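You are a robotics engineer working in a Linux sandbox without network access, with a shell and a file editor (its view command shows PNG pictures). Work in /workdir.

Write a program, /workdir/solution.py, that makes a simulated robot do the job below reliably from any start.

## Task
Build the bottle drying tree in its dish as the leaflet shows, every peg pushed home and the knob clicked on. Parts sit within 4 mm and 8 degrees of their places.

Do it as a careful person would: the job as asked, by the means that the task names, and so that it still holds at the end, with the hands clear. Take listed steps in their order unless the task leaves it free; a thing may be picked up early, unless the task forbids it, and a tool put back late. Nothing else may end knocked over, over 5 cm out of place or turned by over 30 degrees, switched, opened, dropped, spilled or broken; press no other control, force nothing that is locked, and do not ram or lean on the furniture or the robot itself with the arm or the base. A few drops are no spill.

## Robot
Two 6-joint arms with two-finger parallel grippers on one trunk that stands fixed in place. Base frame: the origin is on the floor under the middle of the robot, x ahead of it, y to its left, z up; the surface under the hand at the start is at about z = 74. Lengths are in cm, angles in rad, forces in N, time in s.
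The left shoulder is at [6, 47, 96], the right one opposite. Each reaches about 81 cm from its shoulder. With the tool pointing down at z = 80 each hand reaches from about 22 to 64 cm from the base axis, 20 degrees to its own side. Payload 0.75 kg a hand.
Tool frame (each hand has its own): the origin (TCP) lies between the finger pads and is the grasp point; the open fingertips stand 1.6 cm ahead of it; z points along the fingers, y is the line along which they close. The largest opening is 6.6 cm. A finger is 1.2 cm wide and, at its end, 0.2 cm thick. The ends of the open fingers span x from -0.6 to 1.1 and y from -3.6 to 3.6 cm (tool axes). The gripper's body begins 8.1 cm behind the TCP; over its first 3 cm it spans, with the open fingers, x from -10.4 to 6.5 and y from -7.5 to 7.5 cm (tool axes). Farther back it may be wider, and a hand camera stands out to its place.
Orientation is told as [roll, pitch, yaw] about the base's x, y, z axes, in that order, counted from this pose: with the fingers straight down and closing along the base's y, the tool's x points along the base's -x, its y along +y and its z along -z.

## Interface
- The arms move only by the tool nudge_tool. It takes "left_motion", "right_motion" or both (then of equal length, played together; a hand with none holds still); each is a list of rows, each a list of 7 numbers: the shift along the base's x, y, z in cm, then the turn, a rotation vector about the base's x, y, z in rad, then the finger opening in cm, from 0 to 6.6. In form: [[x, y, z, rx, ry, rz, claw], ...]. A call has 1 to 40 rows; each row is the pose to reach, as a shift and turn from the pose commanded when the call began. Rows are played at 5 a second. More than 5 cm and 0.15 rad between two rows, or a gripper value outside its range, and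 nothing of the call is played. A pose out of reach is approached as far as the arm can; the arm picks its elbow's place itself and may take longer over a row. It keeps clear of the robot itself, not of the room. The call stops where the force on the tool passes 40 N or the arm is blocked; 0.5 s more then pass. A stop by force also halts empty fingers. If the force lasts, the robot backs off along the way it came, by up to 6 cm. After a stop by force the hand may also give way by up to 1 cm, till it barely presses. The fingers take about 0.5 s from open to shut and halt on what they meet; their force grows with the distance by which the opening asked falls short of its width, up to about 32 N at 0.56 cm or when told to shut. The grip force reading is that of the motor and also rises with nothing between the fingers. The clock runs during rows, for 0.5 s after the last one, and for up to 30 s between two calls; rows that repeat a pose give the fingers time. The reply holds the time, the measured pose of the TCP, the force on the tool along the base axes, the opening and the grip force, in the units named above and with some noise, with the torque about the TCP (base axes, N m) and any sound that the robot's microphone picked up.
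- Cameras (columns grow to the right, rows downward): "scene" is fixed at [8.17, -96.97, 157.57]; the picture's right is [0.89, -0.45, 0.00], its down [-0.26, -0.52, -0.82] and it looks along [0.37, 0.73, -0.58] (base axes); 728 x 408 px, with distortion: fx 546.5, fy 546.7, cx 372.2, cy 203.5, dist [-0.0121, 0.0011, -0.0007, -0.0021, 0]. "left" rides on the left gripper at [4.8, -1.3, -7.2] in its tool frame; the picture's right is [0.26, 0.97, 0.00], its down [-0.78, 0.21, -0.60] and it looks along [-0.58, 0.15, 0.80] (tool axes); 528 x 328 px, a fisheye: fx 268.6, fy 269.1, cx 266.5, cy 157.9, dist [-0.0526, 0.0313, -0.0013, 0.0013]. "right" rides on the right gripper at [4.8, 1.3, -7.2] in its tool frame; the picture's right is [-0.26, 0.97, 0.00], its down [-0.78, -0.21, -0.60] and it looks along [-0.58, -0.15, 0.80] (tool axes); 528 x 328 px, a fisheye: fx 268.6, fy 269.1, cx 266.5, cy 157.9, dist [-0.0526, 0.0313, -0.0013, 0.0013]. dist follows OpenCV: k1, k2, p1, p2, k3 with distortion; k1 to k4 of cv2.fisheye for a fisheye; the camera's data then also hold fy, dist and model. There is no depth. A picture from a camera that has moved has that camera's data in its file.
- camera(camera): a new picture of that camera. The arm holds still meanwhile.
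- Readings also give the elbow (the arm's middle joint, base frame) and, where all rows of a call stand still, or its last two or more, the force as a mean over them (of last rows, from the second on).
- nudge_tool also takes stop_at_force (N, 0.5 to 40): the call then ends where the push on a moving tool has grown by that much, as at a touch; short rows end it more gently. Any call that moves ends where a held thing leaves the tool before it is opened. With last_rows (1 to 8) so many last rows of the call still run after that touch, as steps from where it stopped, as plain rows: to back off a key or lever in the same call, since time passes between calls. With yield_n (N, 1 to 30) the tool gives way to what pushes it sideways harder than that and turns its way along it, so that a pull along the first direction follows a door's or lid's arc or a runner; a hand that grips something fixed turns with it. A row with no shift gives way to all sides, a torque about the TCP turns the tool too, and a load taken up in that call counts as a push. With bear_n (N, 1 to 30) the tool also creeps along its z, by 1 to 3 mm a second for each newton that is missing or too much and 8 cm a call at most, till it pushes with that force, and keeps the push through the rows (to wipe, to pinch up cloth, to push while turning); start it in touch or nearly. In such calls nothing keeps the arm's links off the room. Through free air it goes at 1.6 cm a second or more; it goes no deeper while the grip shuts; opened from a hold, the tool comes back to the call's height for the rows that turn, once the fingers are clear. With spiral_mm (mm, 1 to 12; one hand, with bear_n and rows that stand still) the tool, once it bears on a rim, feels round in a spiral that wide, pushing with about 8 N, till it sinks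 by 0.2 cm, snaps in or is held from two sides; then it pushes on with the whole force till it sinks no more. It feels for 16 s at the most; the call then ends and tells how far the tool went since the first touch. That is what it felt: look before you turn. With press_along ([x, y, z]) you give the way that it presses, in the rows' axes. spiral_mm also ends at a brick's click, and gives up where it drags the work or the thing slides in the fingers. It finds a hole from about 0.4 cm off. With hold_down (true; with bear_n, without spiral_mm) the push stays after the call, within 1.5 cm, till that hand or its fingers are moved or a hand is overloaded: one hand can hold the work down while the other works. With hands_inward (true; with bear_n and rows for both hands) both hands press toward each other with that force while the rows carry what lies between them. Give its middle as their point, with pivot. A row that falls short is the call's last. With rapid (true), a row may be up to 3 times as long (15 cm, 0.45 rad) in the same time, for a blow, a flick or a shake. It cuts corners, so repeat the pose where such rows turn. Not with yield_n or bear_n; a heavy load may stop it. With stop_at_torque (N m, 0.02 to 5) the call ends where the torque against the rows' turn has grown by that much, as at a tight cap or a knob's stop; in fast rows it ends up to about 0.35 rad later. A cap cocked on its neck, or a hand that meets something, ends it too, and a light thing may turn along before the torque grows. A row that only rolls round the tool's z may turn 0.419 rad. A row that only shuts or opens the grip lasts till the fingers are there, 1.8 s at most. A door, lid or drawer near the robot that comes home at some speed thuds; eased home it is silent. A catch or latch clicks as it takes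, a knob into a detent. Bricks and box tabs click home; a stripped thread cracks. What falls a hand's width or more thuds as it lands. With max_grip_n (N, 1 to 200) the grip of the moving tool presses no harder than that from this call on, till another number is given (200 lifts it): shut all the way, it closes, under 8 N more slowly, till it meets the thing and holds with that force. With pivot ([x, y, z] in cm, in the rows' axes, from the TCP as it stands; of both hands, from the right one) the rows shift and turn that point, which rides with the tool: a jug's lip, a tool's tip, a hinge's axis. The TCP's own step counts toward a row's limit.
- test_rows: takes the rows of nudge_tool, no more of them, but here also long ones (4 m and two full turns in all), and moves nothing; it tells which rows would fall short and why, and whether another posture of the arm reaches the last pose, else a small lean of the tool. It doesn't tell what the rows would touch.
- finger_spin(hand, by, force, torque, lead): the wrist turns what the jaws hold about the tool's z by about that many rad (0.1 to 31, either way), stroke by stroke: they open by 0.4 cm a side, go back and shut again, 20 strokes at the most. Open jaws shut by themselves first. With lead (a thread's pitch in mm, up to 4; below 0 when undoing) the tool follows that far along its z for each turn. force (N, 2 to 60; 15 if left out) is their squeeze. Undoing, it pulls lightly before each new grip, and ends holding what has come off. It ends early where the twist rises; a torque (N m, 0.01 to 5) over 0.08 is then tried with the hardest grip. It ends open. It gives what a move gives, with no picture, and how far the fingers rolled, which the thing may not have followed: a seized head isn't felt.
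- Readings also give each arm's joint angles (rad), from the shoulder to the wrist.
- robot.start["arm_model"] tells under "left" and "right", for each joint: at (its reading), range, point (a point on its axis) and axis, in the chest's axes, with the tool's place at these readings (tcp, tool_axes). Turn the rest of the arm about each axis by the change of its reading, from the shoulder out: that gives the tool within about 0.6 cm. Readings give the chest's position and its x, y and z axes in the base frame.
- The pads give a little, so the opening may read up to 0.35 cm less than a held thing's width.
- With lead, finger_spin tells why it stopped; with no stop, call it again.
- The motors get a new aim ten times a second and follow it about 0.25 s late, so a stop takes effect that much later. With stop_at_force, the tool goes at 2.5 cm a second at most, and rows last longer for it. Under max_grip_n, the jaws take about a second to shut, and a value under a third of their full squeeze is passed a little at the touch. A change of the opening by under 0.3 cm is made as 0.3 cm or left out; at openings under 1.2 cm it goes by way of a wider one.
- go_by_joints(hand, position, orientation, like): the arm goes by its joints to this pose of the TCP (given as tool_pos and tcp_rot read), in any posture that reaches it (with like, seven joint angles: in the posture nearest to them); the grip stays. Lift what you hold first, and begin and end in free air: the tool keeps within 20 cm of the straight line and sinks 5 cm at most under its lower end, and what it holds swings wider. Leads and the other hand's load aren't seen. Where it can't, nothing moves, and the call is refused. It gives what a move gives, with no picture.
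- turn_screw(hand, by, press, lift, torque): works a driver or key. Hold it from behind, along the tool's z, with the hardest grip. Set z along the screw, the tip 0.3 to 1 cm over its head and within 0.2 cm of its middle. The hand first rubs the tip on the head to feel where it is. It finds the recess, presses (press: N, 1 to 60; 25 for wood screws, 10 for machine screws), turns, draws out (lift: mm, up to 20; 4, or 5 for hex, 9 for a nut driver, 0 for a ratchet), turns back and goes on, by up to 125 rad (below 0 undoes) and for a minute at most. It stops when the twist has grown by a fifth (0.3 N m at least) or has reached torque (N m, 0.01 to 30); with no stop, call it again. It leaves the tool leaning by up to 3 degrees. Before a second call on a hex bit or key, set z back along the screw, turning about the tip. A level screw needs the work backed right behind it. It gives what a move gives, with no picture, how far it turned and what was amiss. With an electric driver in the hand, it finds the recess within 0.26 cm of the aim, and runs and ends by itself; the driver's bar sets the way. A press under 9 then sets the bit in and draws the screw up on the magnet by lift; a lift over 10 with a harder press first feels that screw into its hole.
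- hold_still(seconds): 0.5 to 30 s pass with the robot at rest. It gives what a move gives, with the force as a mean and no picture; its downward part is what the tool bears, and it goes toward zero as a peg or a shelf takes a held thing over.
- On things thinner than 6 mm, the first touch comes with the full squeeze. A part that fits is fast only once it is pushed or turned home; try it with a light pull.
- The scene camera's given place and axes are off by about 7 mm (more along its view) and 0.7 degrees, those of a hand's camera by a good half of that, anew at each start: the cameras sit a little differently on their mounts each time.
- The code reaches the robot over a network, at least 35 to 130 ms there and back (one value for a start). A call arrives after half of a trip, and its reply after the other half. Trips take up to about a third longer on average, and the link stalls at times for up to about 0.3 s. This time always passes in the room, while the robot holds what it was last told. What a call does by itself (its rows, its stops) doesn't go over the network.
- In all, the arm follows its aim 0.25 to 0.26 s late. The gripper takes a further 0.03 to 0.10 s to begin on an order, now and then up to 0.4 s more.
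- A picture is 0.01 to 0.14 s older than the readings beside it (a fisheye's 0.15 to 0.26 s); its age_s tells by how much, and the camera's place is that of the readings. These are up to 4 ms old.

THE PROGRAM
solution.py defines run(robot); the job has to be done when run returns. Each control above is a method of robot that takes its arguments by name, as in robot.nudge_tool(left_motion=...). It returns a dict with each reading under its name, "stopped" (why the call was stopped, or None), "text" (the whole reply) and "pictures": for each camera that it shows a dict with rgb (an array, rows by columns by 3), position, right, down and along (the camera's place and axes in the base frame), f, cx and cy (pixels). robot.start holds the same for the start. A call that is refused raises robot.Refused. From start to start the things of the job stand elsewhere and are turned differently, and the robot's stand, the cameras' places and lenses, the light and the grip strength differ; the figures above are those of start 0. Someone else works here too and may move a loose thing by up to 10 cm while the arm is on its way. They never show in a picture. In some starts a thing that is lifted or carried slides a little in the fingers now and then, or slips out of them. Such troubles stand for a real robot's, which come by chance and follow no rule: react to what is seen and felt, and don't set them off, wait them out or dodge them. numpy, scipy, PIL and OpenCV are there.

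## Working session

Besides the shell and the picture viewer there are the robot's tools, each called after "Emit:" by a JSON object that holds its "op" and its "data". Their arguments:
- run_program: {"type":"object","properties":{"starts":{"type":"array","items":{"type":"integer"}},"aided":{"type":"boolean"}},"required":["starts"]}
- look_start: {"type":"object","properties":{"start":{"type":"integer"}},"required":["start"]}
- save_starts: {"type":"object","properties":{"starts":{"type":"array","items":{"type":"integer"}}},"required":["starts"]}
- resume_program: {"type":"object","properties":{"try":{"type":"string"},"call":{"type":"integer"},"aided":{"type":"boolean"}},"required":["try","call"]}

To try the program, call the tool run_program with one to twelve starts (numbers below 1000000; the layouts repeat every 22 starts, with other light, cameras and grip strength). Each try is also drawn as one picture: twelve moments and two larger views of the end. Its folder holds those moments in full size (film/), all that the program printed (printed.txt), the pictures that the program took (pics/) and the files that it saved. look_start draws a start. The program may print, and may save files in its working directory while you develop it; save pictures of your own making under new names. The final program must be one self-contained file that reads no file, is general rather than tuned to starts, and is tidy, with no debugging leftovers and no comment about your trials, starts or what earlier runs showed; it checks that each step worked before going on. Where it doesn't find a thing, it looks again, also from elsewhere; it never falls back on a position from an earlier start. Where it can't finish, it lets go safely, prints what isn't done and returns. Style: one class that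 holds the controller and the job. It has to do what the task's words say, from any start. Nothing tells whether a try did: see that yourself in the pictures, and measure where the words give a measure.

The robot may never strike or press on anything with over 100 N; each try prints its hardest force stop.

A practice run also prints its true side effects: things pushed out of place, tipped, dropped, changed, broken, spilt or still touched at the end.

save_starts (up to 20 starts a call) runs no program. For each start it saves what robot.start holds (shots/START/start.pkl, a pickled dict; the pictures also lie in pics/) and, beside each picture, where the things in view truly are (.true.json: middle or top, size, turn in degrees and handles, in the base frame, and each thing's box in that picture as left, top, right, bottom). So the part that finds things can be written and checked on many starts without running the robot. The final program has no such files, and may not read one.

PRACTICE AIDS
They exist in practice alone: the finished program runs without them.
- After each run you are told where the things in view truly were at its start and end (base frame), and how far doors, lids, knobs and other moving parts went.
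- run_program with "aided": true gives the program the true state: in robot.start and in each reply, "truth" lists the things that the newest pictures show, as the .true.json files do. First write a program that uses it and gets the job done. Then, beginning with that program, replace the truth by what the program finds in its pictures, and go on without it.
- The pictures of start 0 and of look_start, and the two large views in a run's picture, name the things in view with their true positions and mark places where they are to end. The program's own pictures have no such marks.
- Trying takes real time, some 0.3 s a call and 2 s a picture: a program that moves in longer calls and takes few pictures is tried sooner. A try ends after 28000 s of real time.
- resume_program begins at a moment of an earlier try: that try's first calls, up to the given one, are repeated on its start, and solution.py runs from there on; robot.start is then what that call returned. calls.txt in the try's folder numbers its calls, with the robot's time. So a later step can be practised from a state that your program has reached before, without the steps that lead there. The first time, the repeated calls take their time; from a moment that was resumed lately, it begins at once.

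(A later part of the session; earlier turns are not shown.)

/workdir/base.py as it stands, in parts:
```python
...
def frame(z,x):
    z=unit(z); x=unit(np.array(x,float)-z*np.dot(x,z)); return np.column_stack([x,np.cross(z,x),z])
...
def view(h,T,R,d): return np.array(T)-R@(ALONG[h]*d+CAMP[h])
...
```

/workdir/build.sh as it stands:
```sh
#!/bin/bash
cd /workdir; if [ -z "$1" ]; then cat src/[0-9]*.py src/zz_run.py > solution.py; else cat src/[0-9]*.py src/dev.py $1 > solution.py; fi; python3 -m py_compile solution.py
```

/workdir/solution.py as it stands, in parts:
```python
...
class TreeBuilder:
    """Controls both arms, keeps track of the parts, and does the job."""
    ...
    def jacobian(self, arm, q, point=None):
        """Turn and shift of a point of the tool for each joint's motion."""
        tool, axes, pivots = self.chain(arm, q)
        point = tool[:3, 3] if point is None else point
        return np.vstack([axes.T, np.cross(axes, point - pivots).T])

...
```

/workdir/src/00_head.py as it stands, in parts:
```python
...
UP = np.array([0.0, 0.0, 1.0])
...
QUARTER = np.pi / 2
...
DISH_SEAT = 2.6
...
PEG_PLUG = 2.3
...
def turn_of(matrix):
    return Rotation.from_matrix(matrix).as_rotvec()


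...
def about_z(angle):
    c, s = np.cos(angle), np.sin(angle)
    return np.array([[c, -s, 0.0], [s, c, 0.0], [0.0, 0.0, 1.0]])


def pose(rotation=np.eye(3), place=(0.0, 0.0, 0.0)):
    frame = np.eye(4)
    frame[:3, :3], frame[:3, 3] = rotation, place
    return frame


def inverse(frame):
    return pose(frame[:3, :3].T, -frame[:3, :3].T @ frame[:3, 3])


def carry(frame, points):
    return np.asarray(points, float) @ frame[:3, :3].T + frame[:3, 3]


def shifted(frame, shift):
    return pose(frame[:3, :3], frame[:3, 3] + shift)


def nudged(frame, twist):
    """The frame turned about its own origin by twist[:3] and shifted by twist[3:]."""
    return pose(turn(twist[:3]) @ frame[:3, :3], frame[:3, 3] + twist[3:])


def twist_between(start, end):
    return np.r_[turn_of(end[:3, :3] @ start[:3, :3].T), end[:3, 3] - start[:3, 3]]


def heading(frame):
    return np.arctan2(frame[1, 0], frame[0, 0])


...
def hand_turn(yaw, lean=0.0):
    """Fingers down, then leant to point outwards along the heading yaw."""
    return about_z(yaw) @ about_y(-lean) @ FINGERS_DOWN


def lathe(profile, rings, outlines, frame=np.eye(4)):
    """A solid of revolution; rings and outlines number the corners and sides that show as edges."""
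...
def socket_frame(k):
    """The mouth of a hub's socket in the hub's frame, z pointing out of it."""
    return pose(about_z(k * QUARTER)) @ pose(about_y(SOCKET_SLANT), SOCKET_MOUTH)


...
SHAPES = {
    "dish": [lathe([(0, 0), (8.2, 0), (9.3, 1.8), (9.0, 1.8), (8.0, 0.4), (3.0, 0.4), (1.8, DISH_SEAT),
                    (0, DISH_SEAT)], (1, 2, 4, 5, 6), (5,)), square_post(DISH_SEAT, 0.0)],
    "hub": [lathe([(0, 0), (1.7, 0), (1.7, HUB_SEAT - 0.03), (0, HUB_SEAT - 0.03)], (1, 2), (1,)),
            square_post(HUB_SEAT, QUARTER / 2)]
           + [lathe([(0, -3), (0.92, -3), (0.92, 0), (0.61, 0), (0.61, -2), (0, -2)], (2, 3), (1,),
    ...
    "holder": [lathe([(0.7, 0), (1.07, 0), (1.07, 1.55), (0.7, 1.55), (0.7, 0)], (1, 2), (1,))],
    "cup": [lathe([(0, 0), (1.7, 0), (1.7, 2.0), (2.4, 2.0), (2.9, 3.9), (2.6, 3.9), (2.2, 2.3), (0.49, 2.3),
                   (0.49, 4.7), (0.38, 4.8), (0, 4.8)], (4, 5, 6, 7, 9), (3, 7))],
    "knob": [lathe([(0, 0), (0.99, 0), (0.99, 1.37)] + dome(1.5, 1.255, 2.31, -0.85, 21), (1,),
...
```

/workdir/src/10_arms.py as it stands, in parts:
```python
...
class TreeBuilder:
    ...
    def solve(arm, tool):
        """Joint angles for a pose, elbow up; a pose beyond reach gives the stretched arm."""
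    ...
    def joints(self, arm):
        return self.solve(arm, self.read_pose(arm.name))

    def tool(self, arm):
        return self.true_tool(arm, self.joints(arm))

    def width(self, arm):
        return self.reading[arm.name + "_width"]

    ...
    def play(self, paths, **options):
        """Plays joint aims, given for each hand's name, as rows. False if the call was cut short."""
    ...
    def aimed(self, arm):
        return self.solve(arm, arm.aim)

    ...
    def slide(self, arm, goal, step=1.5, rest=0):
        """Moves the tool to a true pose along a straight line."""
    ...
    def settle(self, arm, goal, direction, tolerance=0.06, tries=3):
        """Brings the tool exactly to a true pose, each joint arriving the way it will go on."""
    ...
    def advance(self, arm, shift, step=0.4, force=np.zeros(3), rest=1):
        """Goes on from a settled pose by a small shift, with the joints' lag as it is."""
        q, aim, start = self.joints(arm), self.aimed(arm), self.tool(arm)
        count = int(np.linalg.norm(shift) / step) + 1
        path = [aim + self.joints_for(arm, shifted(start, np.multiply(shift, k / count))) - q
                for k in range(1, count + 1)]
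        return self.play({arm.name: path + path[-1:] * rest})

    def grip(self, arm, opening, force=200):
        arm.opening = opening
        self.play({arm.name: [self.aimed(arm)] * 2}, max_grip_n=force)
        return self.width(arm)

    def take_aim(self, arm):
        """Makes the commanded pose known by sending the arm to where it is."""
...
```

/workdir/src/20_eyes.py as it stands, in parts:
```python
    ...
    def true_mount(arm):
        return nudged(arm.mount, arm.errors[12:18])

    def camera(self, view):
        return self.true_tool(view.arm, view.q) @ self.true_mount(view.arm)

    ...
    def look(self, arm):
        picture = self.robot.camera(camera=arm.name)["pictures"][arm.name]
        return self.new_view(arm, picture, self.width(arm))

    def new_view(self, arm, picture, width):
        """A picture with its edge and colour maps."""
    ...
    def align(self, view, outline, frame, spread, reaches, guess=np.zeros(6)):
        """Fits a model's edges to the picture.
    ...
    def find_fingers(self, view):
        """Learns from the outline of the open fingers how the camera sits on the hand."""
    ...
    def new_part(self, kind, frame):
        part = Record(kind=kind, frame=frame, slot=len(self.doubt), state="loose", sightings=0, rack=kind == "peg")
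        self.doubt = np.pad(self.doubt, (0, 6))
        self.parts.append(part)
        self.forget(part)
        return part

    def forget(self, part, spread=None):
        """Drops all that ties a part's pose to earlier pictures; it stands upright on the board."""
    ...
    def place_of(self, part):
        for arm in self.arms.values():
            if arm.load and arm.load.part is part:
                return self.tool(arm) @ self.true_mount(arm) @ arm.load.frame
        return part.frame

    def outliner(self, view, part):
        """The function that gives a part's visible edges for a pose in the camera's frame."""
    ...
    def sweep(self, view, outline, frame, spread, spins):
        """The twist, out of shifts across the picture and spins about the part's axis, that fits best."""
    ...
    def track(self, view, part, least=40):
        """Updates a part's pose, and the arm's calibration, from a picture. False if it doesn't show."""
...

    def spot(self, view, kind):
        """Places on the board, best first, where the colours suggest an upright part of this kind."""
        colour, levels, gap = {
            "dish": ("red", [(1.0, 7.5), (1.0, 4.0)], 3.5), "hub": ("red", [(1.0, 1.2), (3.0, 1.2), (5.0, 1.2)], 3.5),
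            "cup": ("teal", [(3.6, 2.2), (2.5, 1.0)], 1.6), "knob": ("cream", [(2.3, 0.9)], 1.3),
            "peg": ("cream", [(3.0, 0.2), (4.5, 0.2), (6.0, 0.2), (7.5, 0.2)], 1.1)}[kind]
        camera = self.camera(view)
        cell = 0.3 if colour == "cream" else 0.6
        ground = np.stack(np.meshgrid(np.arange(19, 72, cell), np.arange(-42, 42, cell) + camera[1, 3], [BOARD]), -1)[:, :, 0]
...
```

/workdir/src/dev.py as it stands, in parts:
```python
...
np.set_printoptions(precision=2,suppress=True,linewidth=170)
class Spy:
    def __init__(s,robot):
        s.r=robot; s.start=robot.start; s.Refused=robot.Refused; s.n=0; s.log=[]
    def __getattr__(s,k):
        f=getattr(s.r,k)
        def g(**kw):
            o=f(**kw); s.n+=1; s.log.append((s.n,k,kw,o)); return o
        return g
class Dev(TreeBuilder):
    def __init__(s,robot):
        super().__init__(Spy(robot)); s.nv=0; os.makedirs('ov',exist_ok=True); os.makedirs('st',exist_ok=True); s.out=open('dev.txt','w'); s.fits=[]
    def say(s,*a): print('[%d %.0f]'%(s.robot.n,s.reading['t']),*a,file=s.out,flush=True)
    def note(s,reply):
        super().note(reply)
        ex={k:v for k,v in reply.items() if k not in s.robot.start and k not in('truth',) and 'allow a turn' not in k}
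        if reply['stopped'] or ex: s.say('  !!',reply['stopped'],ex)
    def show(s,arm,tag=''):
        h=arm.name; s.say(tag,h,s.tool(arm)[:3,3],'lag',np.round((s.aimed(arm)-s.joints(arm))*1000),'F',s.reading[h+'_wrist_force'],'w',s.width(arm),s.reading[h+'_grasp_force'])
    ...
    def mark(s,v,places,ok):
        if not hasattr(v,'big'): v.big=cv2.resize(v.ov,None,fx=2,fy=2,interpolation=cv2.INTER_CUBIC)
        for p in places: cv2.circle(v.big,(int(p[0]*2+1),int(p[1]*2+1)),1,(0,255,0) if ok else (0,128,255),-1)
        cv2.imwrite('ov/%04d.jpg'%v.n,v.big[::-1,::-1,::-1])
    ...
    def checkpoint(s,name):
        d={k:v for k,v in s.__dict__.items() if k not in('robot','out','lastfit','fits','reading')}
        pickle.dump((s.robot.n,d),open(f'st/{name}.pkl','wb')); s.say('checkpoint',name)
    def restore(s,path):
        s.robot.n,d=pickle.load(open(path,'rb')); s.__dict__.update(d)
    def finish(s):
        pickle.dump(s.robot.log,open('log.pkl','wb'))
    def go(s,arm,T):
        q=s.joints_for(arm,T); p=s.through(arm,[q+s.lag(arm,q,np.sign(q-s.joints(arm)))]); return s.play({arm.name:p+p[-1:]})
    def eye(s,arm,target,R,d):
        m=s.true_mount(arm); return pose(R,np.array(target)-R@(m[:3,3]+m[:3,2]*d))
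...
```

View /workdir/v/a.png

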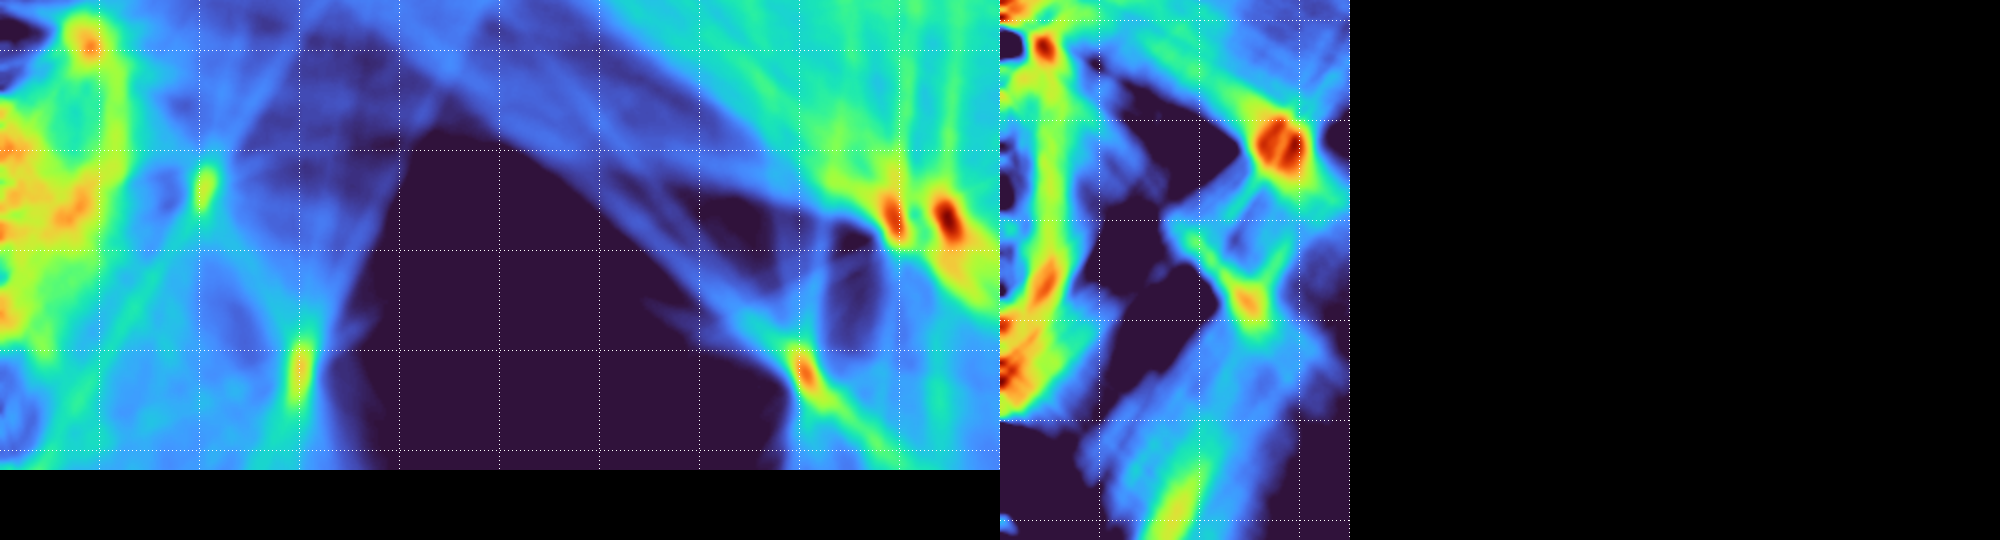

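View /workdir/v/b.png

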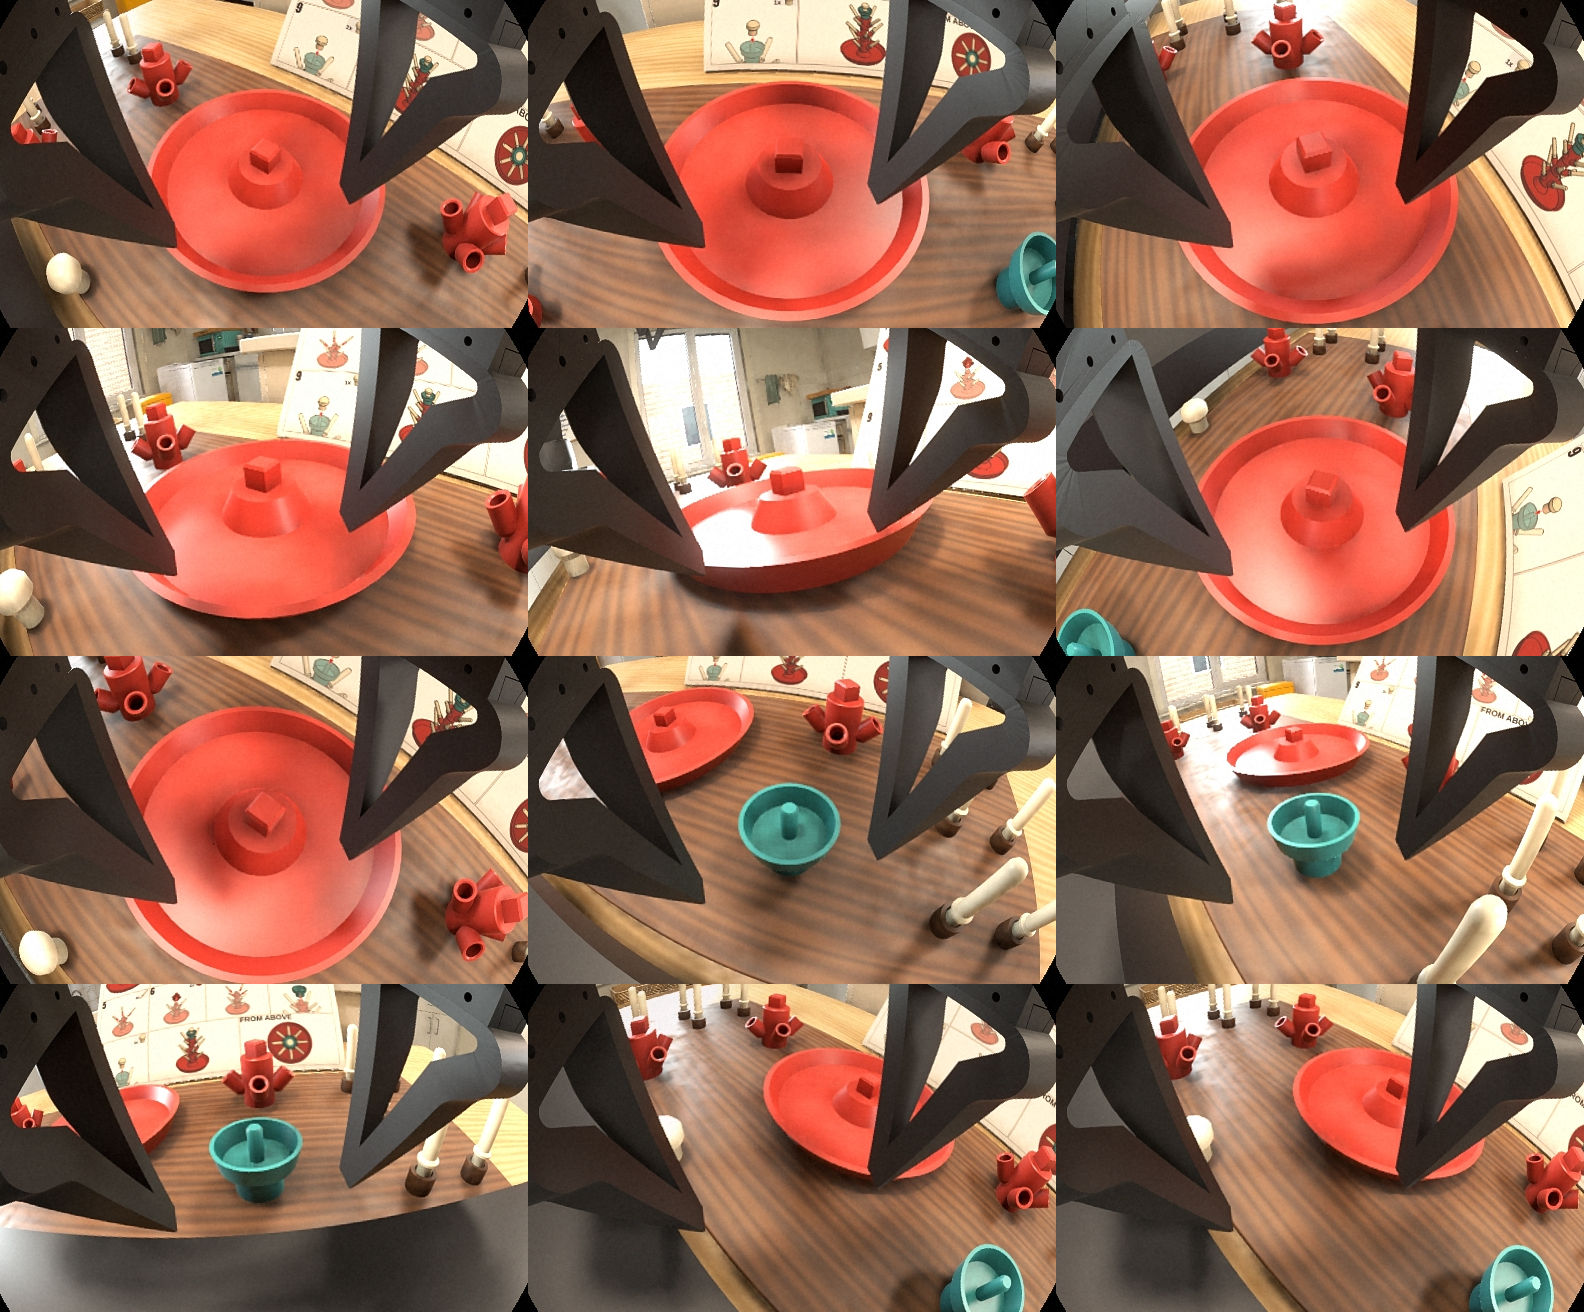

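```bash
cd /workdir; python3 - <<'E'
p='src/00_head.py'; s=open(p).read()
s=s.replace('''lathe([(0, 0), (8.2, 0), (9.3, 1.8), (9.0, 1.8), (8.0, 0.4), (3.0, 0.4), (1.8, DISH_SEAT),
                    (0, DISH_SEAT)], (1, 2, 4, 5, 6), (5,))''','''lathe([(0, 0), (8.6, 0), (9.48, 2.31), (8.96, 2.31), (8.05, 0.79), (3.0, 0.79), (2.03, DISH_SEAT),
                    (0, DISH_SEAT)], (2, 3, 4, 5, 6), (1, 5))''')
s=s.replace('''lathe([(0, 0), (1.7, 0), (1.7, 2.0), (2.4, 2.0), (2.9, 3.9), (2.6, 3.9), (2.2, 2.3), (0.49, 2.3),
                   (0.49, 4.7), (0.38, 4.8), (0, 4.8)], (4, 5, 6, 7, 9), (3, 7))''','''lathe([(0, 0), (1.7, 0), (1.7, 1.9), (2.7, 2.0), (2.98, 3.78), (2.72, 3.78), (2.48, 2.22), (0.49, 2.22),
                   (0.49, 4.7), (0.4, 4.8), (0, 4.8)], (1, 4, 5, 6, 7, 9), (1, 3, 7))''')
open(p,'w').write(s)
p='src/20_eyes.py'; s=open(p).read()
s=s.replace('''    def spot(self, view, kind):''','''    def fit_load(self, view, slack=1.0):
        """Fits the held part; between the pads it can only shift along them and turn about their normal."""
        load, to_camera = view.arm.load, inverse(self.true_mount(view.arm))
        lever = np.cross(np.eye(3), load.taken[:3, 3] - carry(to_camera, load.contact)).T
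        slope = np.block([[np.eye(3), np.zeros((3, 3))], [lever, np.eye(3)]]) @ np.kron(np.eye(2), to_camera[:3, :3])
        spread = slope @ np.diag(np.square([0.015, 0.012 * slack, 0.03, 0.06 * slack, 0.08, 0.08 * slack])) @ slope.T
        outline = self.outliner(view, load.part)
        guess = self.sweep(view, outline, load.taken, spread, [0.0])
        fit = self.align(view, outline, load.taken, spread, (6, 4, 3, 2, 2), guess)
        if fit:
            fit.surprise = fit.twist @ np.linalg.solve(spread, fit.twist)
            fit.frame = nudged(load.taken, fit.twist)
        return fit

    def spot(self, view, kind):''')
open(p,'w').write(s)
E
cat > xl.py <<'E'
def boot(s):
    L,R=s.arms['left'],s.arms['right']
    for a in (L,R):
        s.say(s.find_fingers(s.new_view(a,s.robot.start['pictures'][a.name],6.6)),a.errors[12:18]); s.take_aim(a)
    for t in s.robot.start['truth']:
        k=t['name'].split()[-1]
        if k not in SHAPES: continue
        p=s.new_part(k,pose(about_z(np.radians(t['yaw'])),[*t['centre'][:2],75])); s.forget(p,[.003,.003,.02,.05,.05,.02])
def near(s,k,x,y): return min([p for p in s.parts if p.kind==k and p.state=='loose'],key=lambda p:np.hypot(*(p.frame[:2,3]-[x,y])))
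def see(s,a,kinds=('dish','hub','peg')):
    v=s.look(a)
    for k in kinds:
        for p in s.parts:
            if p.kind==k and p.state!='held' and np.linalg.norm(p.frame[:3,3]-s.camera(v)[:3,3])<30: s.track(v,p)
    return v
def seeload(s,v,slack=1):
    f=s.fit_load(v,slack); a=v.arm; s.mark(v,f.places,True); a.load.frame=f.frame; T=s.true_mount(a)@f.frame; T0=s.true_mount(a)@a.load.taken
    s.say('  load n',f.count,'sh %.2f su %.1f'%(f.share,f.surprise),T[:3,3],T[:3,2]*57.3,'tw',twist_between(T0,T)*[57,57,57,1,1,1])
def pick(s,R,p,h,rot,op,f=200):
    G=lambda dz:pose(rot,p.frame[:3,3]+UP*(h+dz)-rot@[.3,0,.8])
    R.opening=op; s.go(R,G(9)); s.go(R,G(3)); v=s.look(R); s.track(v,p); s.settle(R,G(2.5),-UP); v=s.look(R); s.track(v,p)
    s.settle(R,G(2.5),-UP); s.advance(R,-UP*2.5); s.say('miss',twist_between(s.tool(R),G(0))); v=s.look(R); s.track(v,p); fr=inverse(s.camera(v))@p.frame
    s.grip(R,0,f); s.show(R,'gripped'); T=s.tool(R); p.state='held'
    R.load=Record(part=p,frame=fr,taken=fr,contact=np.array([.3,0,.8]))
    seeload(s,s.look(R)); p.rack=False
    s.slide(R,shifted(T,UP*4),.6); s.slide(R,shifted(T,UP*12)); s.show(R,'lifted'); seeload(s,s.look(R))
def hover(s,a,place,gap,targets,n=3):
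    goal=lambda g:place()@pose(place=UP*g)@inverse(s.true_mount(a)@a.load.frame)
    d=-place()[:3,2]
    s.go(a,goal(gap+5)); s.go(a,goal(gap+1))
    for i in range(n):
        v=s.look(a); seeload(s,v)
        for t in targets: s.track(v,t)
        m=twist_between(s.place_of(a.load.part),place()@pose(place=UP*gap)); s.say('  hover miss',m[:3]*57,place()[:3,:3].T@m[3:])
        if i<n-1: s.settle(a,goal(gap),d)
def rel(s,a,place,tag=''):
    T=inverse(place)@s.place_of(a.load.part); h=a.name
    s.say(tag,'rel',T[:3,3],turn_of(T[:3,:3])*57,'lag',np.round((s.aimed(a)-s.joints(a))*1000),'F',s.reading.get(h+'_mean force',s.reading[h+'_wrist_force']),s.width(a))
E
cat > x3.py <<'E'
def job(s):
    L,R=s.arms['left'],s.arms['right']; boot(s)
    s.go(L,pose(hand_turn(-.3),[33,24,98]));see(s,L)
    s.go(L,pose(hand_turn(-.9),[33,22,90]));see(s,L)
    s.go(L,pose(hand_turn(-.3),[30,30,100]))
    s.go(R,pose(hand_turn(.3),[33,-22,96]));see(s,R)
    s.go(R,pose(hand_turn(.9),[33,-14,92]));see(s,R)
    h=near(s,'hub',41,-18); d=near(s,'dish',0,0)
    pick(s,R,h,6.3,hand_turn(.785,.15),4)
    k=np.round((heading(h.frame)-heading(d.frame))/QUARTER)
    place=lambda:d.frame@pose(about_z(k*QUARTER),UP*DISH_SEAT)
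    hover(s,R,place,2.4,[d]); s.checkpoint('hover')
    for i in range(16):
        s.advance(R,-UP*.4,rest=2); rel(s,R,place(),i)
        if i in(5,9,15): v=s.look(R); seeload(s,v); s.track(v,d)
    s.advance(R,UP*3.6); rel(s,R,place()); s.grip(R,4); h.state='built'; h.frame=place(); R.load=None
    s.slide(R,shifted(s.tool(R),UP*6)); see(s,R,('dish','hub')); s.checkpoint('hub1')
E
cat xl.py x3.py > /tmp/x.py; ./build.sh /tmp/x.py; sed -i 's#cat src/\[0-9\]\*.py src/dev.py $1#cat src/[0-9]*.py src/dev.py "$@"#' build.sh; cat build.sh
sed -i "s/ex={k:v for k,v in reply.items() if k not in s.robot.start and k not in('truth',) and 'allow a turn' not in k}/ex={k:v for k,v in reply.items() if k not in s.robot.start and k not in('truth',) and 'allow a turn' not in k and 'mean force' not in k}/" src/dev.py; ./build.sh xl.py x3.py
```

```text
#!/bin/bash
cd /workdir; if [ -z "$1" ]; then cat src/[0-9]*.py src/zz_run.py > solution.py; else cat src/[0-9]*.py src/dev.py "$@" > solution.py; fi; python3 -m py_compile solution.py
```

Emit:
{"op": "run_program", "data": {"starts": [13], "aided": true}}

```text
start 13: the program ran to its end; ended at 74 s after 60 calls; force stops 1, the hardest at 44 N; side effects: none; picture: runs/008_start13/film.png
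truly, at the start (base frame, cm): bottle tree dish middle [37.0, -1.0, 77.1], turned -90.0 degrees; bottle tree hub middle [39.6, 15.2, 78.5], turned -114.0 degrees; bottle peg middle [26.0, 27.5, 79.1], turned -90.0 degrees; bottle peg middle [34.5, 27.5, 79.1], turned -90.0 degrees; bottle peg middle [43.0, 27.5, 79.1], turned -90.0 degrees; bottle peg middle [26.0, 33.5, 79.1], turned -90.0 degrees; bottle tree hub middle [41.5, -18.5, 78.5], turned -90.0 degrees; bottle peg middle [34.5, 33.5, 79.1], turned -90.0 degrees; bottle peg middle [43.0, 33.5, 79.1], turned -90.0 degrees; bottle peg middle [26.0, -29.5, 79.1], turned -90.0 degrees; bottle peg middle [34.5, -29.5, 79.1], turned -90.0 degrees; bottle tree hub middle [23.4, 18.9, 78.5], turned 15.0 degrees; bottle peg middle [43.0, -29.5, 79.1], turned -90.0 degrees; bottle peg middle [26.0, -35.5, 79.1], turned -90.0 degrees; bottle peg middle [34.5, -35.5, 79.1], turned -90.0 degrees; bottle peg middle [43.0, -35.5, 79.1], turned -90.0 degrees
truly, at the end (base frame, cm): bottle tree dish middle [37.0, -1.0, 77.1], turned -90.0 degrees; bottle tree hub middle [39.6, 15.2, 78.5], turned -114.0 degrees; bottle peg middle [26.0, 27.5, 79.1], turned -90.0 degrees; bottle peg middle [34.5, 27.5, 79.1], turned -90.0 degrees; bottle peg middle [43.0, 27.5, 79.1], turned -90.0 degrees; bottle peg middle [26.0, 33.5, 79.1], turned -90.0 degrees; bottle tree hub middle [37.0, -1.0, 81.1], turned -90.0 degrees; bottle peg middle [34.5, 33.5, 79.1], turned -90.0 degrees; bottle peg middle [43.0, 33.5, 79.1], turned -90.0 degrees; bottle peg middle [26.0, -29.5, 79.1], turned -90.0 degrees; bottle peg middle [34.5, -29.5, 79.1], turned -90.0 degrees; bottle tree hub middle [23.4, 18.9, 78.5], turned 15.0 degrees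; bottle peg middle [43.0, -29.5, 79.1], turned -90.0 degrees; bottle peg middle [26.0, -35.5, 79.1], turned -90.0 degrees; bottle peg middle [34.5, -35.5, 79.1], turned -90.0 degrees; bottle peg middle [43.0, -35.5, 79.1], turned -90.0 degrees
```

```bash
cd /workdir; grep -v "track . peg" runs/008*/dev.txt | cut -c1-200
```

```text
[0 0] True [-0.   -0.    0.   -0.36 -0.16 -0.42]
[1 1] True [-0.   -0.    0.01 -0.27 -0.    0.06]
[6 6]   track l hub 48 True n 333 sh 0.81 su 3.0 [39.6 15.2 75. ] yaw -113.4 tilt 0.0 d [ 0. -0.  0.]
[6 6]   track l hub 108 True n 67 sh 0.84 su 2.4 [23.43 18.88 75.  ] yaw 14.6 tilt 0.0 d [ 0.03 -0.02 -0.  ]
[11 12]   track r dish 42 True n 451 sh 0.90 su 3.3 [37.   -0.99 75.  ] yaw -90.0 tilt 0.0 d [-0.    0.01 -0.  ]
[11 12]   track r hub 78 True n 318 sh 0.92 su 0.4 [ 41.51 -18.5   75.  ] yaw -90.0 tilt 0.0 d [ 0.01 -0.    0.  ]
[14 15]   track r hub 78 True n 584 sh 0.85 su 1.9 [ 41.5 -18.5  75. ] yaw -90.1 tilt 0.1 d [-0.01 -0.    0.  ]
[18 21]   track r hub 78 True n 580 sh 0.86 su 0.9 [ 41.5 -18.5  75. ] yaw -90.1 tilt 0.1 d [-0.  0.  0.]
[21 27] miss [ 0.   -0.    0.    0.06 -0.08  0.08]
[22 27]   track r hub 78 True n 627 sh 0.83 su 0.6 [ 41.5 -18.5  75. ] yaw -90.1 tilt 0.1 d [0. 0. 0.]
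[23 28] gripped right [ 41.55 -18.28  82.12] lag [  2.  -4.  -3.   5.  -2. -12.] F [-0.2, -1.2, 6.4] w 1.49 32.8
[24 28]   load n 455 sh 0.85 su 2.9 [ 1.19 -0.01  6.97] [ -8.42   0.13 -56.68] tw [ 0.15  0.08 -0.11  0.02  0.1   0.05]
[26 32] lifted right [ 41.49 -18.35  93.92] lag [ -3. -31. -26.   2.   7.  -3.] F [-0.4, 0.6, -2.3] w 1.49 32.9
[27 32]   load n 456 sh 0.84 su 3.6 [ 1.19 -0.01  7.  ] [ -8.52   0.22 -56.66] tw [ 0.24  0.18 -0.08  0.02  0.1   0.08]
[30 36]   load n 455 sh 0.83 su 3.5 [ 1.19 -0.02  6.99] [ -8.5    0.29 -56.67] tw [ 0.31  0.16 -0.07  0.02  0.09  0.07]
[30 36]   track r dish 42 True n 198 sh 0.99 su 0.8 [37.   -0.99 75.  ] yaw -89.9 tilt 0.0 d [ 0.  0. -0.]
[30 36]   hover miss [-0.05  0.02  0.62] [-0.15 -0.28 -1.17]
[34 42]   load n 455 sh 0.80 su 3.5 [ 1.2  -0.02  6.99] [ -8.55   0.23 -56.66] tw [ 0.26  0.19 -0.07  0.03  0.09  0.08]
[34 42]   track r dish 42 True n 201 sh 0.98 su 1.1 [37.   -0.99 75.  ] yaw -90.1 tilt 0.1 d [-0.  0. -0.]
[34 42]   hover miss [-0.17  0.11 -0.25] [ 0.2  -0.05 -0.06]
[37 46]   load n 455 sh 0.81 su 3.5 [ 1.2  -0.02  7.  ] [ -8.51   0.25 -56.66] tw [ 0.28  0.17 -0.06  0.02  0.09  0.08]
[37 46]   track r dish 42 True n 200 sh 0.98 su 0.4 [37.   -0.98 75.  ] yaw -90.1 tilt 0.1 d [-0.  0. -0.]
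[37 46]   hover miss [-0.26  0.36  0.01] [ 0.02 -0.09 -0.23]
[37 46] checkpoint hover
[38 47] 0 rel [0.01 0.07 2.27] [ 0.45  0.34 -0.02] lag [  2.  -3. -12.   2.   2.   1.] F [0.62, 0.61, 1.18] 1.49
[39 49] 1 rel [-0.03  0.1   1.86] [ 0.45  0.34 -0.03] lag [ 2. -5. -9.  2.  1.  1.] F [0.08, 0.91, 1.24] 1.49
[40 50] 2 rel [-0.07  0.14  1.54] [0.45 0.34 0.02] lag [ 2. -6. -4.  2. -2.  2.] F [-0.2, -0.69, 3.22] 1.49
[41 51] 3 rel [-0.04  0.09  1.01] [0.37 0.26 0.01] lag [ 2. -8. -6.  2. -1.  2.] F [0.65, 0.95, 0.96] 1.49
[42 53] 4 rel [-0.05  0.08  0.44] [0.26 0.14 0.12] lag [  2. -12.  -2.   1.  -3.   4.] F [-0.27, -0.58, 1.2] 1.49
[43 54] 5 rel [-0.06  0.09  0.19] [0.3  0.18 0.11] lag [  2. -10.  -2.   1.  -5.   4.] F [-0.24, -0.63, 4.68] 1.49
[44 54]   load n 454 sh 0.82 su 3.2 [ 1.22 -0.02  6.97] [ -8.64   0.23 -56.64] tw [0.26 0.31 0.03 0.05 0.09 0.05]
[44 54]   track r dish 42 True n 203 sh 1.00 su 0.8 [37.   -0.98 75.  ] yaw -90.2 tilt 0.1 d [ 0.  0. -0.]
[45 56] 6 rel [-0.02  0.07  0.18] [0.37 0.08 0.05] lag [  1.  -4.   1.   4. -12.   2.] F [-0.99, -0.96, 11.75] 1.49
[46 57] 7 rel [-0.07  0.08  0.17] [0.56 0.44 0.06] lag [ 1.  6. -5.  3. -9.  2.] F [-1.29, -2.11, 13.92] 1.49
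[47 58] 8 rel [-0.08  0.1   0.16] [0.64 0.52 0.05] lag [  1.  13.  -3.   3. -15.   2.] F [-3.11, -5.15, 17.29] 1.49
[48 60] 9 rel [-0.09  0.11  0.16] [0.68 0.56 0.05] lag [  1.  18.   0.   3. -23.   2.] F [-4.09, -6.53, 19.71] 1.49
[49 60]   load n 459 sh 0.80 su 4.6 [ 1.27 -0.03  6.96] [ -9.17   0.33 -56.56] tw [0.37 0.84 0.08 0.1  0.08 0.04]
[49 60]   track r dish 42 True n 202 sh 0.99 su 0.9 [37.01 -0.98 75.  ] yaw -90.2 tilt 0.1 d [ 0.  0. -0.]
[50 61] 10 rel [-0.04  0.07  0.15] [0.47 0.18 0.02] lag [  1.  25.   2.   4. -30.   2.] F [-5.66, -8.0, 22.24] 1.49
[51 63] 11 rel [-0.06  0.09  0.15] [0.55 0.26 0.02] lag [  1.  31.   5.   4. -37.   2.] F [-7.3, -11.06, 27.55] 1.49
[52 64] 12 rel [-0.08  0.11  0.15] [0.63 0.34 0.02] lag [  1.  37.   8.   4. -43.   2.] F [-9.52, -13.09, 31.83] 1.49
[53 65]   !! stopped in row 4 (right hand): the force on the tool passed its limit at 44 N (the readings are from after the stop); the commanded pose is now the measured one {'stops so far': '1, the h
[53 65] 13 rel [-0.04  0.07  0.18] [0.63 0.18 0.  ] lag [0. 0. 0. 0. 0. 0.] F [-11.07, -15.62, 34.63] 1.49
[54 67]   !! None {'stops so far': '1, the hardest at 44 N'}
[54 67] 14 rel [-0.05  0.08  0.18] [0.63 0.18 0.  ] lag [  0.   5.   5.  -0. -10.   1.] F [-2.35, -2.92, 3.26] 1.49
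[55 68]   !! None {'stops so far': '1, the hardest at 44 N'}
[55 68] 15 rel [-0.06  0.09  0.17] [ 0.71  0.26 -0.  ] lag [ -0.  11.   7.   0. -16.   0.] F [-2.1, -2.92, 9.38] 1.49
[56 68]   load n 459 sh 0.80 su 6.4 [ 1.32 -0.02  6.95] [ -9.61   0.23 -56.49] tw [0.28 1.29 0.08 0.15 0.09 0.03]
[56 68]   track r dish 42 True n 202 sh 0.99 su 0.4 [37.01 -0.98 75.  ] yaw -90.2 tilt 0.1 d [ 0.  0. -0.]
[57 71]   !! None {'stops so far': '1, the hardest at 44 N'}
[57 71]  rel [ 0.23 -0.14  1.64] [-0.49 -1.17 -0.01] lag [ -0. -25.   1.  -1.   0.  -0.] F [1.0, 0.6, -3.3] 1.49
[58 72]   !! None {'stops so far': '1, the hardest at 44 N'}
[59 74]   !! None {'stops so far': '1, the hardest at 44 N'}
[60 74]   track r dish 42 True n 235 sh 1.00 su 1.7 [37.01 -0.98 75.  ] yaw -90.2 tilt 0.1 d [ 0. -0.  0.]
[60 74]   track r hub 78 True n 325 sh 0.80 su 5.1 [37.   -0.98 77.6 ] yaw -90.3 tilt 0.1 d [-0.01 -0.01  0.  ]
[60 74] checkpoint hub1
```

```bash
cd /workdir; cat > cal9.py <<'E'
import pickle,numpy as np,sys
exec(open('solution.py').read())
L=pickle.load(open(sys.argv[1],'rb'))
st=pickle.load(open('shots/13/start.pkl','rb'))
s=TreeBuilder(Record(start=st)); R=s.arms['right']
for n,c,k,o in L:
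    if c=='nudge_tool' and 43<=n<=53:
        s.reading=o; q=s.joints(R); J=s.jacobian(R,q); F=np.array(o.get('right_mean force',o['right_wrist_force'])); T=np.array(o['right_ft_torque'])
        print(n,J.T@np.r_[T,F/100],T,F)
print([o['text'] for n,c,k,o in L if n==53][0])
print(st['arm_model']['right'])
E
python3 cal9.py runs/008*/log.pkl
```

```text
43 [-0.08 -2.44 -1.18 -0.07  0.08 -0.01] [-0.09  0.05  0.  ] [-0.24 -0.63  4.68]
45 [ 0.12 -6.12 -3.02 -0.06  0.17  0.02] [-0.26  0.13 -0.04] [-0.99 -0.96 11.75]
46 [-0.11 -7.07 -3.24 -0.04  0.43  0.04] [-0.32  0.28 -0.05] [-1.29 -2.11 13.92]
47 [-0.15 -8.5  -3.19 -0.16  1.06 -0.03] [-0.4   0.26  0.01] [-3.11 -5.15 17.29]
48 [-0.14 -9.5  -3.29 -0.14  1.47 -0.02] [-0.53  0.36 -0.01] [-4.09 -6.53 19.71]
50 [  0.11 -10.6   -3.39  -0.12   1.86  -0.01] [-0.63  0.35 -0.03] [-5.66 -8.   22.24]
51 [ -0.07 -13.04  -3.9   -0.26   2.49  -0.04] [-0.78  0.39 -0.02] [ -7.3  -11.06  27.55]
52 [  0.29 -15.    -4.28  -0.17   3.01  -0.01] [-0.89  0.42 -0.06] [ -9.52 -13.09  31.83]
53 [  0.29 -17.22  -5.27  -0.1    2.51  -0.01] [ 0.02 -0.01  0.01] [-11.07 -15.62  34.63]
t: 65.3
left_tool_pos: [30.12, 31.02, 99.87]
left_tcp_rot: [0.047, 0.019, -0.246]
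left_wrist_force: [0.6, -0.1, -0.4]
left_mean force: [0.63, -0.23, 0.19]
left_ft_torque: [0.01, 0.05, 0.0]
left_width: 6.59
left_grasp_force: 0.0
left_joint angles: [0.611, -0.183, 0.0, 1.983, -0.038, 1.379, 0.372]
left_elbow: [6.3, 46.8, 126.6]
right_tool_pos: [37.07, -0.59, 84.81]
right_tcp_rot: [-0.014, -0.185, 0.813]
right_wrist_force: [-1.4, -1.5, 0.2]
right_mean force: [-11.07, -15.62, 34.63]
right_ft_torque: [0.02, -0.01, 0.01]
right_width: 1.49
right_grasp_force: 33.1
right_joint angles: [0.998, 0.714, 0.0, 1.211, -0.054, 1.04, 0.208]
right_elbow: [19.11, -26.7, 114.8]
right joints allow a turn about the tool's z of: [2.793, -3.142]
chest position: [0.0, -0.01, 96.0]
chest axes: [[1.0, 0.0001, 0.0], [-0.0001, 1.0, 0.0], [0.0, 0.0, 1.0]]
stops so far: 1, the hardest at 44 N
stopped in row 4 (right hand): the force on the tool passed its limit at 44 N (the readings are from after the stop); the commanded pose is now the measured one
{'at': [0.90303, 0.28117, 0.0, 1.20916, 0.00279, 1.67255, 0.89675], 'range': [[-3.05433, 3.05433], [-1.81514, 1.22173], [0.0, 0.0], [0.03491, 3.10669], [-3.05433, 3.05433], [-1.8326, 2.19911], [-3.05433, 3.05433]], 'point': [[6.0, -47.0, -4.8], [6.0, -47.0, 0.0], [6.0, -47.0, 0.0], [14.7, -35.97, 27.17], [27.04, -20.32, 28.78], [33.22, -12.49, 29.58], [33.05, -12.65, 19.11]], 'axis': [[0.0, 0.0, 1.0], [-0.7852, 0.6193, 0.0], [0.0, 0.0, 0.0], [-0.7852, 0.6193, 0.0], [0.6173, 0.7826, 0.0803], [-0.7853, 0.6191, 0.0028], [-0.0154, -0.015, -0.9998]], 'slides': [False, False, False, False, False, False, False], 'tcp': [32.92, -12.79, 9.61], 'tool_axes': [[-0.9999, -0.0056, 0.0147], [-0.0058, 0.9999, -0.015], [-0.0146, -0.015, -0.9998]]}
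```

```bash
cd /workdir; python3 - <<'E'
p='src/dev.py'; s=open(p).read()
s=s.replace("        if reply['stopped'] or ex:","        ex.pop('stops so far',None)\n        if reply['stopped'] or ex:")
s=s.replace("    def show(s","""    def play(s,paths,**k):
        ok=super().play(paths,**k)
        for h in paths:
            a=s.arms[h]
            if ok and h+'_mean force' in s.reading: s.lags.append((h,s.joints(a),s.aimed(a)-s.joints(a),s.jacobian(a,s.joints(a)).T@np.r_[s.reading[h+'_ft_torque'],np.array(s.reading[h+'_mean force'])/100]))
        return ok
    def show(s""")
s=s.replace("s.fits=[]","s.fits=[]; s.lags=[]").replace("'fits','reading')","'fits','reading','lags')")
s=s.replace("pickle.dump(s.robot.log,open('log.pkl','wb'))","pickle.dump(s.robot.log,open('log.pkl','wb')); pickle.dump(s.lags,open('lags.pkl','wb'))")
open(p,'w').write(s)
E
cat > x4.py <<'E'
def job(s):
    s.restore('/workdir/runs/008_start13/st/hub1.pkl'); L,R=s.arms['left'],s.arms['right']
    h=[p for p in s.parts if p.state=='built'][0]; d=near(s,'dish',0,0)
    s.go(L,s.eye(L,[37,-4,82],hand_turn(-.5,.2),24))
    s.go(R,pose(hand_turn(.8),[34,-20,96]))
    p=near(s,'peg',34,-29); pick(s,R,p,7.2,hand_turn(.8),3.5)
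    k=0; T=hand_turn(1.57,.715)
    def place():
        S=h.frame@socket_frame(0)@pose(place=-UP*PEG_PLUG)
        cur=(T@(s.true_mount(R)@R.load.frame)[:3,:3])
        return S@pose(about_z(heading(pose(S[:3,:3].T@cur))))
    hover(s,R,place,2.9,[h,d]); s.checkpoint('hover'); ax=-place()[:3,2]; s.look(L)
    for i in range(16):
        s.advance(R,ax*.35,rest=2); rel(s,R,place(),i)
        if i in(3,7,9,11,13,15):
            v=s.look(R); seeload(s,v,3); s.forget(h,[.02,.02,.05,.5,.5,.1]); s.track(v,h); s.look(L)
        if np.linalg.norm(s.reading['right_mean force'])>30: break
E
./build.sh xl.py x4.py
```

```text
(no output)
```

Emit:
{"op": "resume_program", "data": {"try": "runs/008_start13", "call": 60, "aided": true}}

```text
start 13: the program crashed; ended at 74 s after 0 calls; force stops 1, the hardest at 44 N; side effects: none; picture: runs/009_start13/film.png
truly, at the start (base frame, cm): bottle tree dish middle [37.0, -1.0, 77.1], turned -90.0 degrees; bottle tree hub middle [39.6, 15.2, 78.5], turned -114.0 degrees; bottle peg middle [26.0, 27.5, 79.1], turned -90.0 degrees; bottle peg middle [34.5, 27.5, 79.1], turned -90.0 degrees; bottle peg middle [43.0, 27.5, 79.1], turned -90.0 degrees; bottle peg middle [26.0, 33.5, 79.1], turned -90.0 degrees; bottle tree hub middle [41.5, -18.5, 78.5], turned -90.0 degrees; bottle peg middle [34.5, 33.5, 79.1], turned -90.0 degrees; bottle peg middle [43.0, 33.5, 79.1], turned -90.0 degrees; bottle peg middle [26.0, -29.5, 79.1], turned -90.0 degrees; bottle peg middle [34.5, -29.5, 79.1], turned -90.0 degrees; bottle tree hub middle [23.4, 18.9, 78.5], turned 15.0 degrees; bottle peg middle [43.0, -29.5, 79.1], turned -90.0 degrees; bottle peg middle [26.0, -35.5, 79.1], turned -90.0 degrees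; bottle peg middle [34.5, -35.5, 79.1], turned -90.0 degrees; bottle peg middle [43.0, -35.5, 79.1], turned -90.0 degrees
truly, at the end (base frame, cm): bottle tree dish middle [37.0, -1.0, 77.1], turned -90.0 degrees; bottle tree hub middle [39.6, 15.2, 78.5], turned -114.0 degrees; bottle peg middle [26.0, 27.5, 79.1], turned -90.0 degrees; bottle peg middle [34.5, 27.5, 79.1], turned -90.0 degrees; bottle peg middle [43.0, 27.5, 79.1], turned -90.0 degrees; bottle peg middle [26.0, 33.5, 79.1], turned -90.0 degrees; bottle tree hub middle [37.0, -1.0, 81.1], turned -90.0 degrees; bottle peg middle [34.5, 33.5, 79.1], turned -90.0 degrees; bottle peg middle [43.0, 33.5, 79.1], turned -90.0 degrees; bottle peg middle [26.0, -29.5, 79.1], turned -90.0 degrees; bottle peg middle [34.5, -29.5, 79.1], turned -90.0 degrees; bottle tree hub middle [23.4, 18.9, 78.5], turned 15.0 degrees; bottle peg middle [43.0, -29.5, 79.1], turned -90.0 degrees; bottle peg middle [26.0, -35.5, 79.1], turned -90.0 degrees; bottle peg middle [34.5, -35.5, 79.1], turned -90.0 degrees; bottle peg middle [43.0, -35.5, 79.1], turned -90.0 degrees
Traceback (most recent call last):
  File "solution.py", line 778, in run
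    s=Dev(robot)
  File "solution.py", line 737, in __init__
    super().__init__(Spy(robot)); s.nv=0; os.makedirs('ov',exist_ok=True); os.makedirs('st',exist_ok=True); s.out=open('dev.txt','w'); s.fits=[]; s.lags=[]
    ~~~~~~~~~~~~~~~~^^^^^^^^^^^^
  File "solution.py", line 209, in __init__
    self.arms = {hand: self.new_arm(hand, 21 * k) for k, hand in enumerate(HANDS)}
                       ~~~~~~~~~~~~^^^^^^^^^^^^^^
  File "solution.py", line 219, in new_arm
    mount=inverse(tool) @ self.given_camera(start["pictures"][hand]),
                                            ~~~~~~~~~~~~~~~~~^^^^^^
KeyError: 'left'
```

```bash
cd /workdir; ls runs; cat runs/009*/dev.txt | cut -c1-200
```

```text
002_start1
003_start4
004_start4
005_start4
006_start13
007_start13
008_start13
009_start13cat: 'runs/009*/dev.txt': No such file or directory
```

```bash
cd /workdir; python3 - <<'E'
p='src/dev.py'; s=open(p).read()
s=s.replace("super().__init__(Spy(robot)); s.nv=0;","s.robot=Spy(robot)\n        if RESUME: s.restore(RESUME)\n        else: super().__init__(s.robot)\n        if not hasattr(s,'reading'): s.reading=s.robot.hold_still(seconds=.5)\n        s.nv=0;")
s=s.replace("'fits','reading','lags')","'fits','lags')").replace("class Spy:","RESUME=None\nclass Spy:")
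open(p,'w').write(s)
E
sed -i "s#    s.restore('/workdir/runs/008_start13/st/hub1.pkl'); L,R#    L,R#; 1i RESUME='/workdir/runs/008_start13/st/hub1.pkl'" x4.py; ./build.sh xl.py x4.py
```

```text
(no output)
```

Emit:
{"op": "resume_program", "data": {"try": "runs/008_start13", "call": 60, "aided": true}}

```text
start 13: the program ran to its end; ended at 137 s after 60 calls; force stops 0; side effects: tree peg8 is still touched; picture: runs/010_start13/film.png
truly, at the start (base frame, cm): bottle tree dish middle [37.0, -1.0, 77.1], turned -90.0 degrees; bottle tree hub middle [39.6, 15.2, 78.5], turned -114.0 degrees; bottle peg middle [26.0, 27.5, 79.1], turned -90.0 degrees; bottle peg middle [34.5, 27.5, 79.1], turned -90.0 degrees; bottle peg middle [43.0, 27.5, 79.1], turned -90.0 degrees; bottle peg middle [26.0, 33.5, 79.1], turned -90.0 degrees; bottle tree hub middle [41.5, -18.5, 78.5], turned -90.0 degrees; bottle peg middle [34.5, 33.5, 79.1], turned -90.0 degrees; bottle peg middle [43.0, 33.5, 79.1], turned -90.0 degrees; bottle peg middle [26.0, -29.5, 79.1], turned -90.0 degrees; bottle peg middle [34.5, -29.5, 79.1], turned -90.0 degrees; bottle tree hub middle [23.4, 18.9, 78.5], turned 15.0 degrees; bottle peg middle [43.0, -29.5, 79.1], turned -90.0 degrees; bottle peg middle [26.0, -35.5, 79.1], turned -90.0 degrees; bottle peg middle [34.5, -35.5, 79.1], turned -90.0 degrees; bottle peg middle [43.0, -35.5, 79.1], turned -90.0 degrees
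truly, at the end (base frame, cm): bottle tree dish middle [37.0, -0.9, 77.1], turned -90.0 degrees; bottle tree hub middle [39.6, 15.2, 78.5], turned -114.0 degrees; bottle peg middle [26.0, 27.5, 79.1], turned -90.0 degrees; bottle peg middle [34.5, 27.5, 79.1], turned -90.0 degrees; bottle peg middle [43.0, 27.5, 79.1], turned -90.0 degrees; bottle peg middle [26.0, 33.5, 79.1], turned -90.0 degrees; bottle tree hub middle [37.0, -0.9, 81.1], turned -87.0 degrees; bottle peg middle [34.5, 33.5, 79.1], turned -90.0 degrees; bottle peg middle [43.0, 33.5, 79.1], turned -90.0 degrees; bottle peg middle [26.0, -29.5, 79.1], turned -90.0 degrees; bottle peg middle [37.4, -5.6, 82.6], turned -35.0 degrees; bottle tree hub middle [23.4, 18.9, 78.5], turned 15.0 degrees; bottle peg middle [43.0, -29.5, 79.1], turned -90.0 degrees; bottle peg middle [26.0, -35.5, 79.1], turned -90.0 degrees; bottle peg middle [34.5, -35.5, 79.1], turned -90.0 degrees; bottle peg middle [43.0, -35.5, 79.1], turned -90.0 degrees
```

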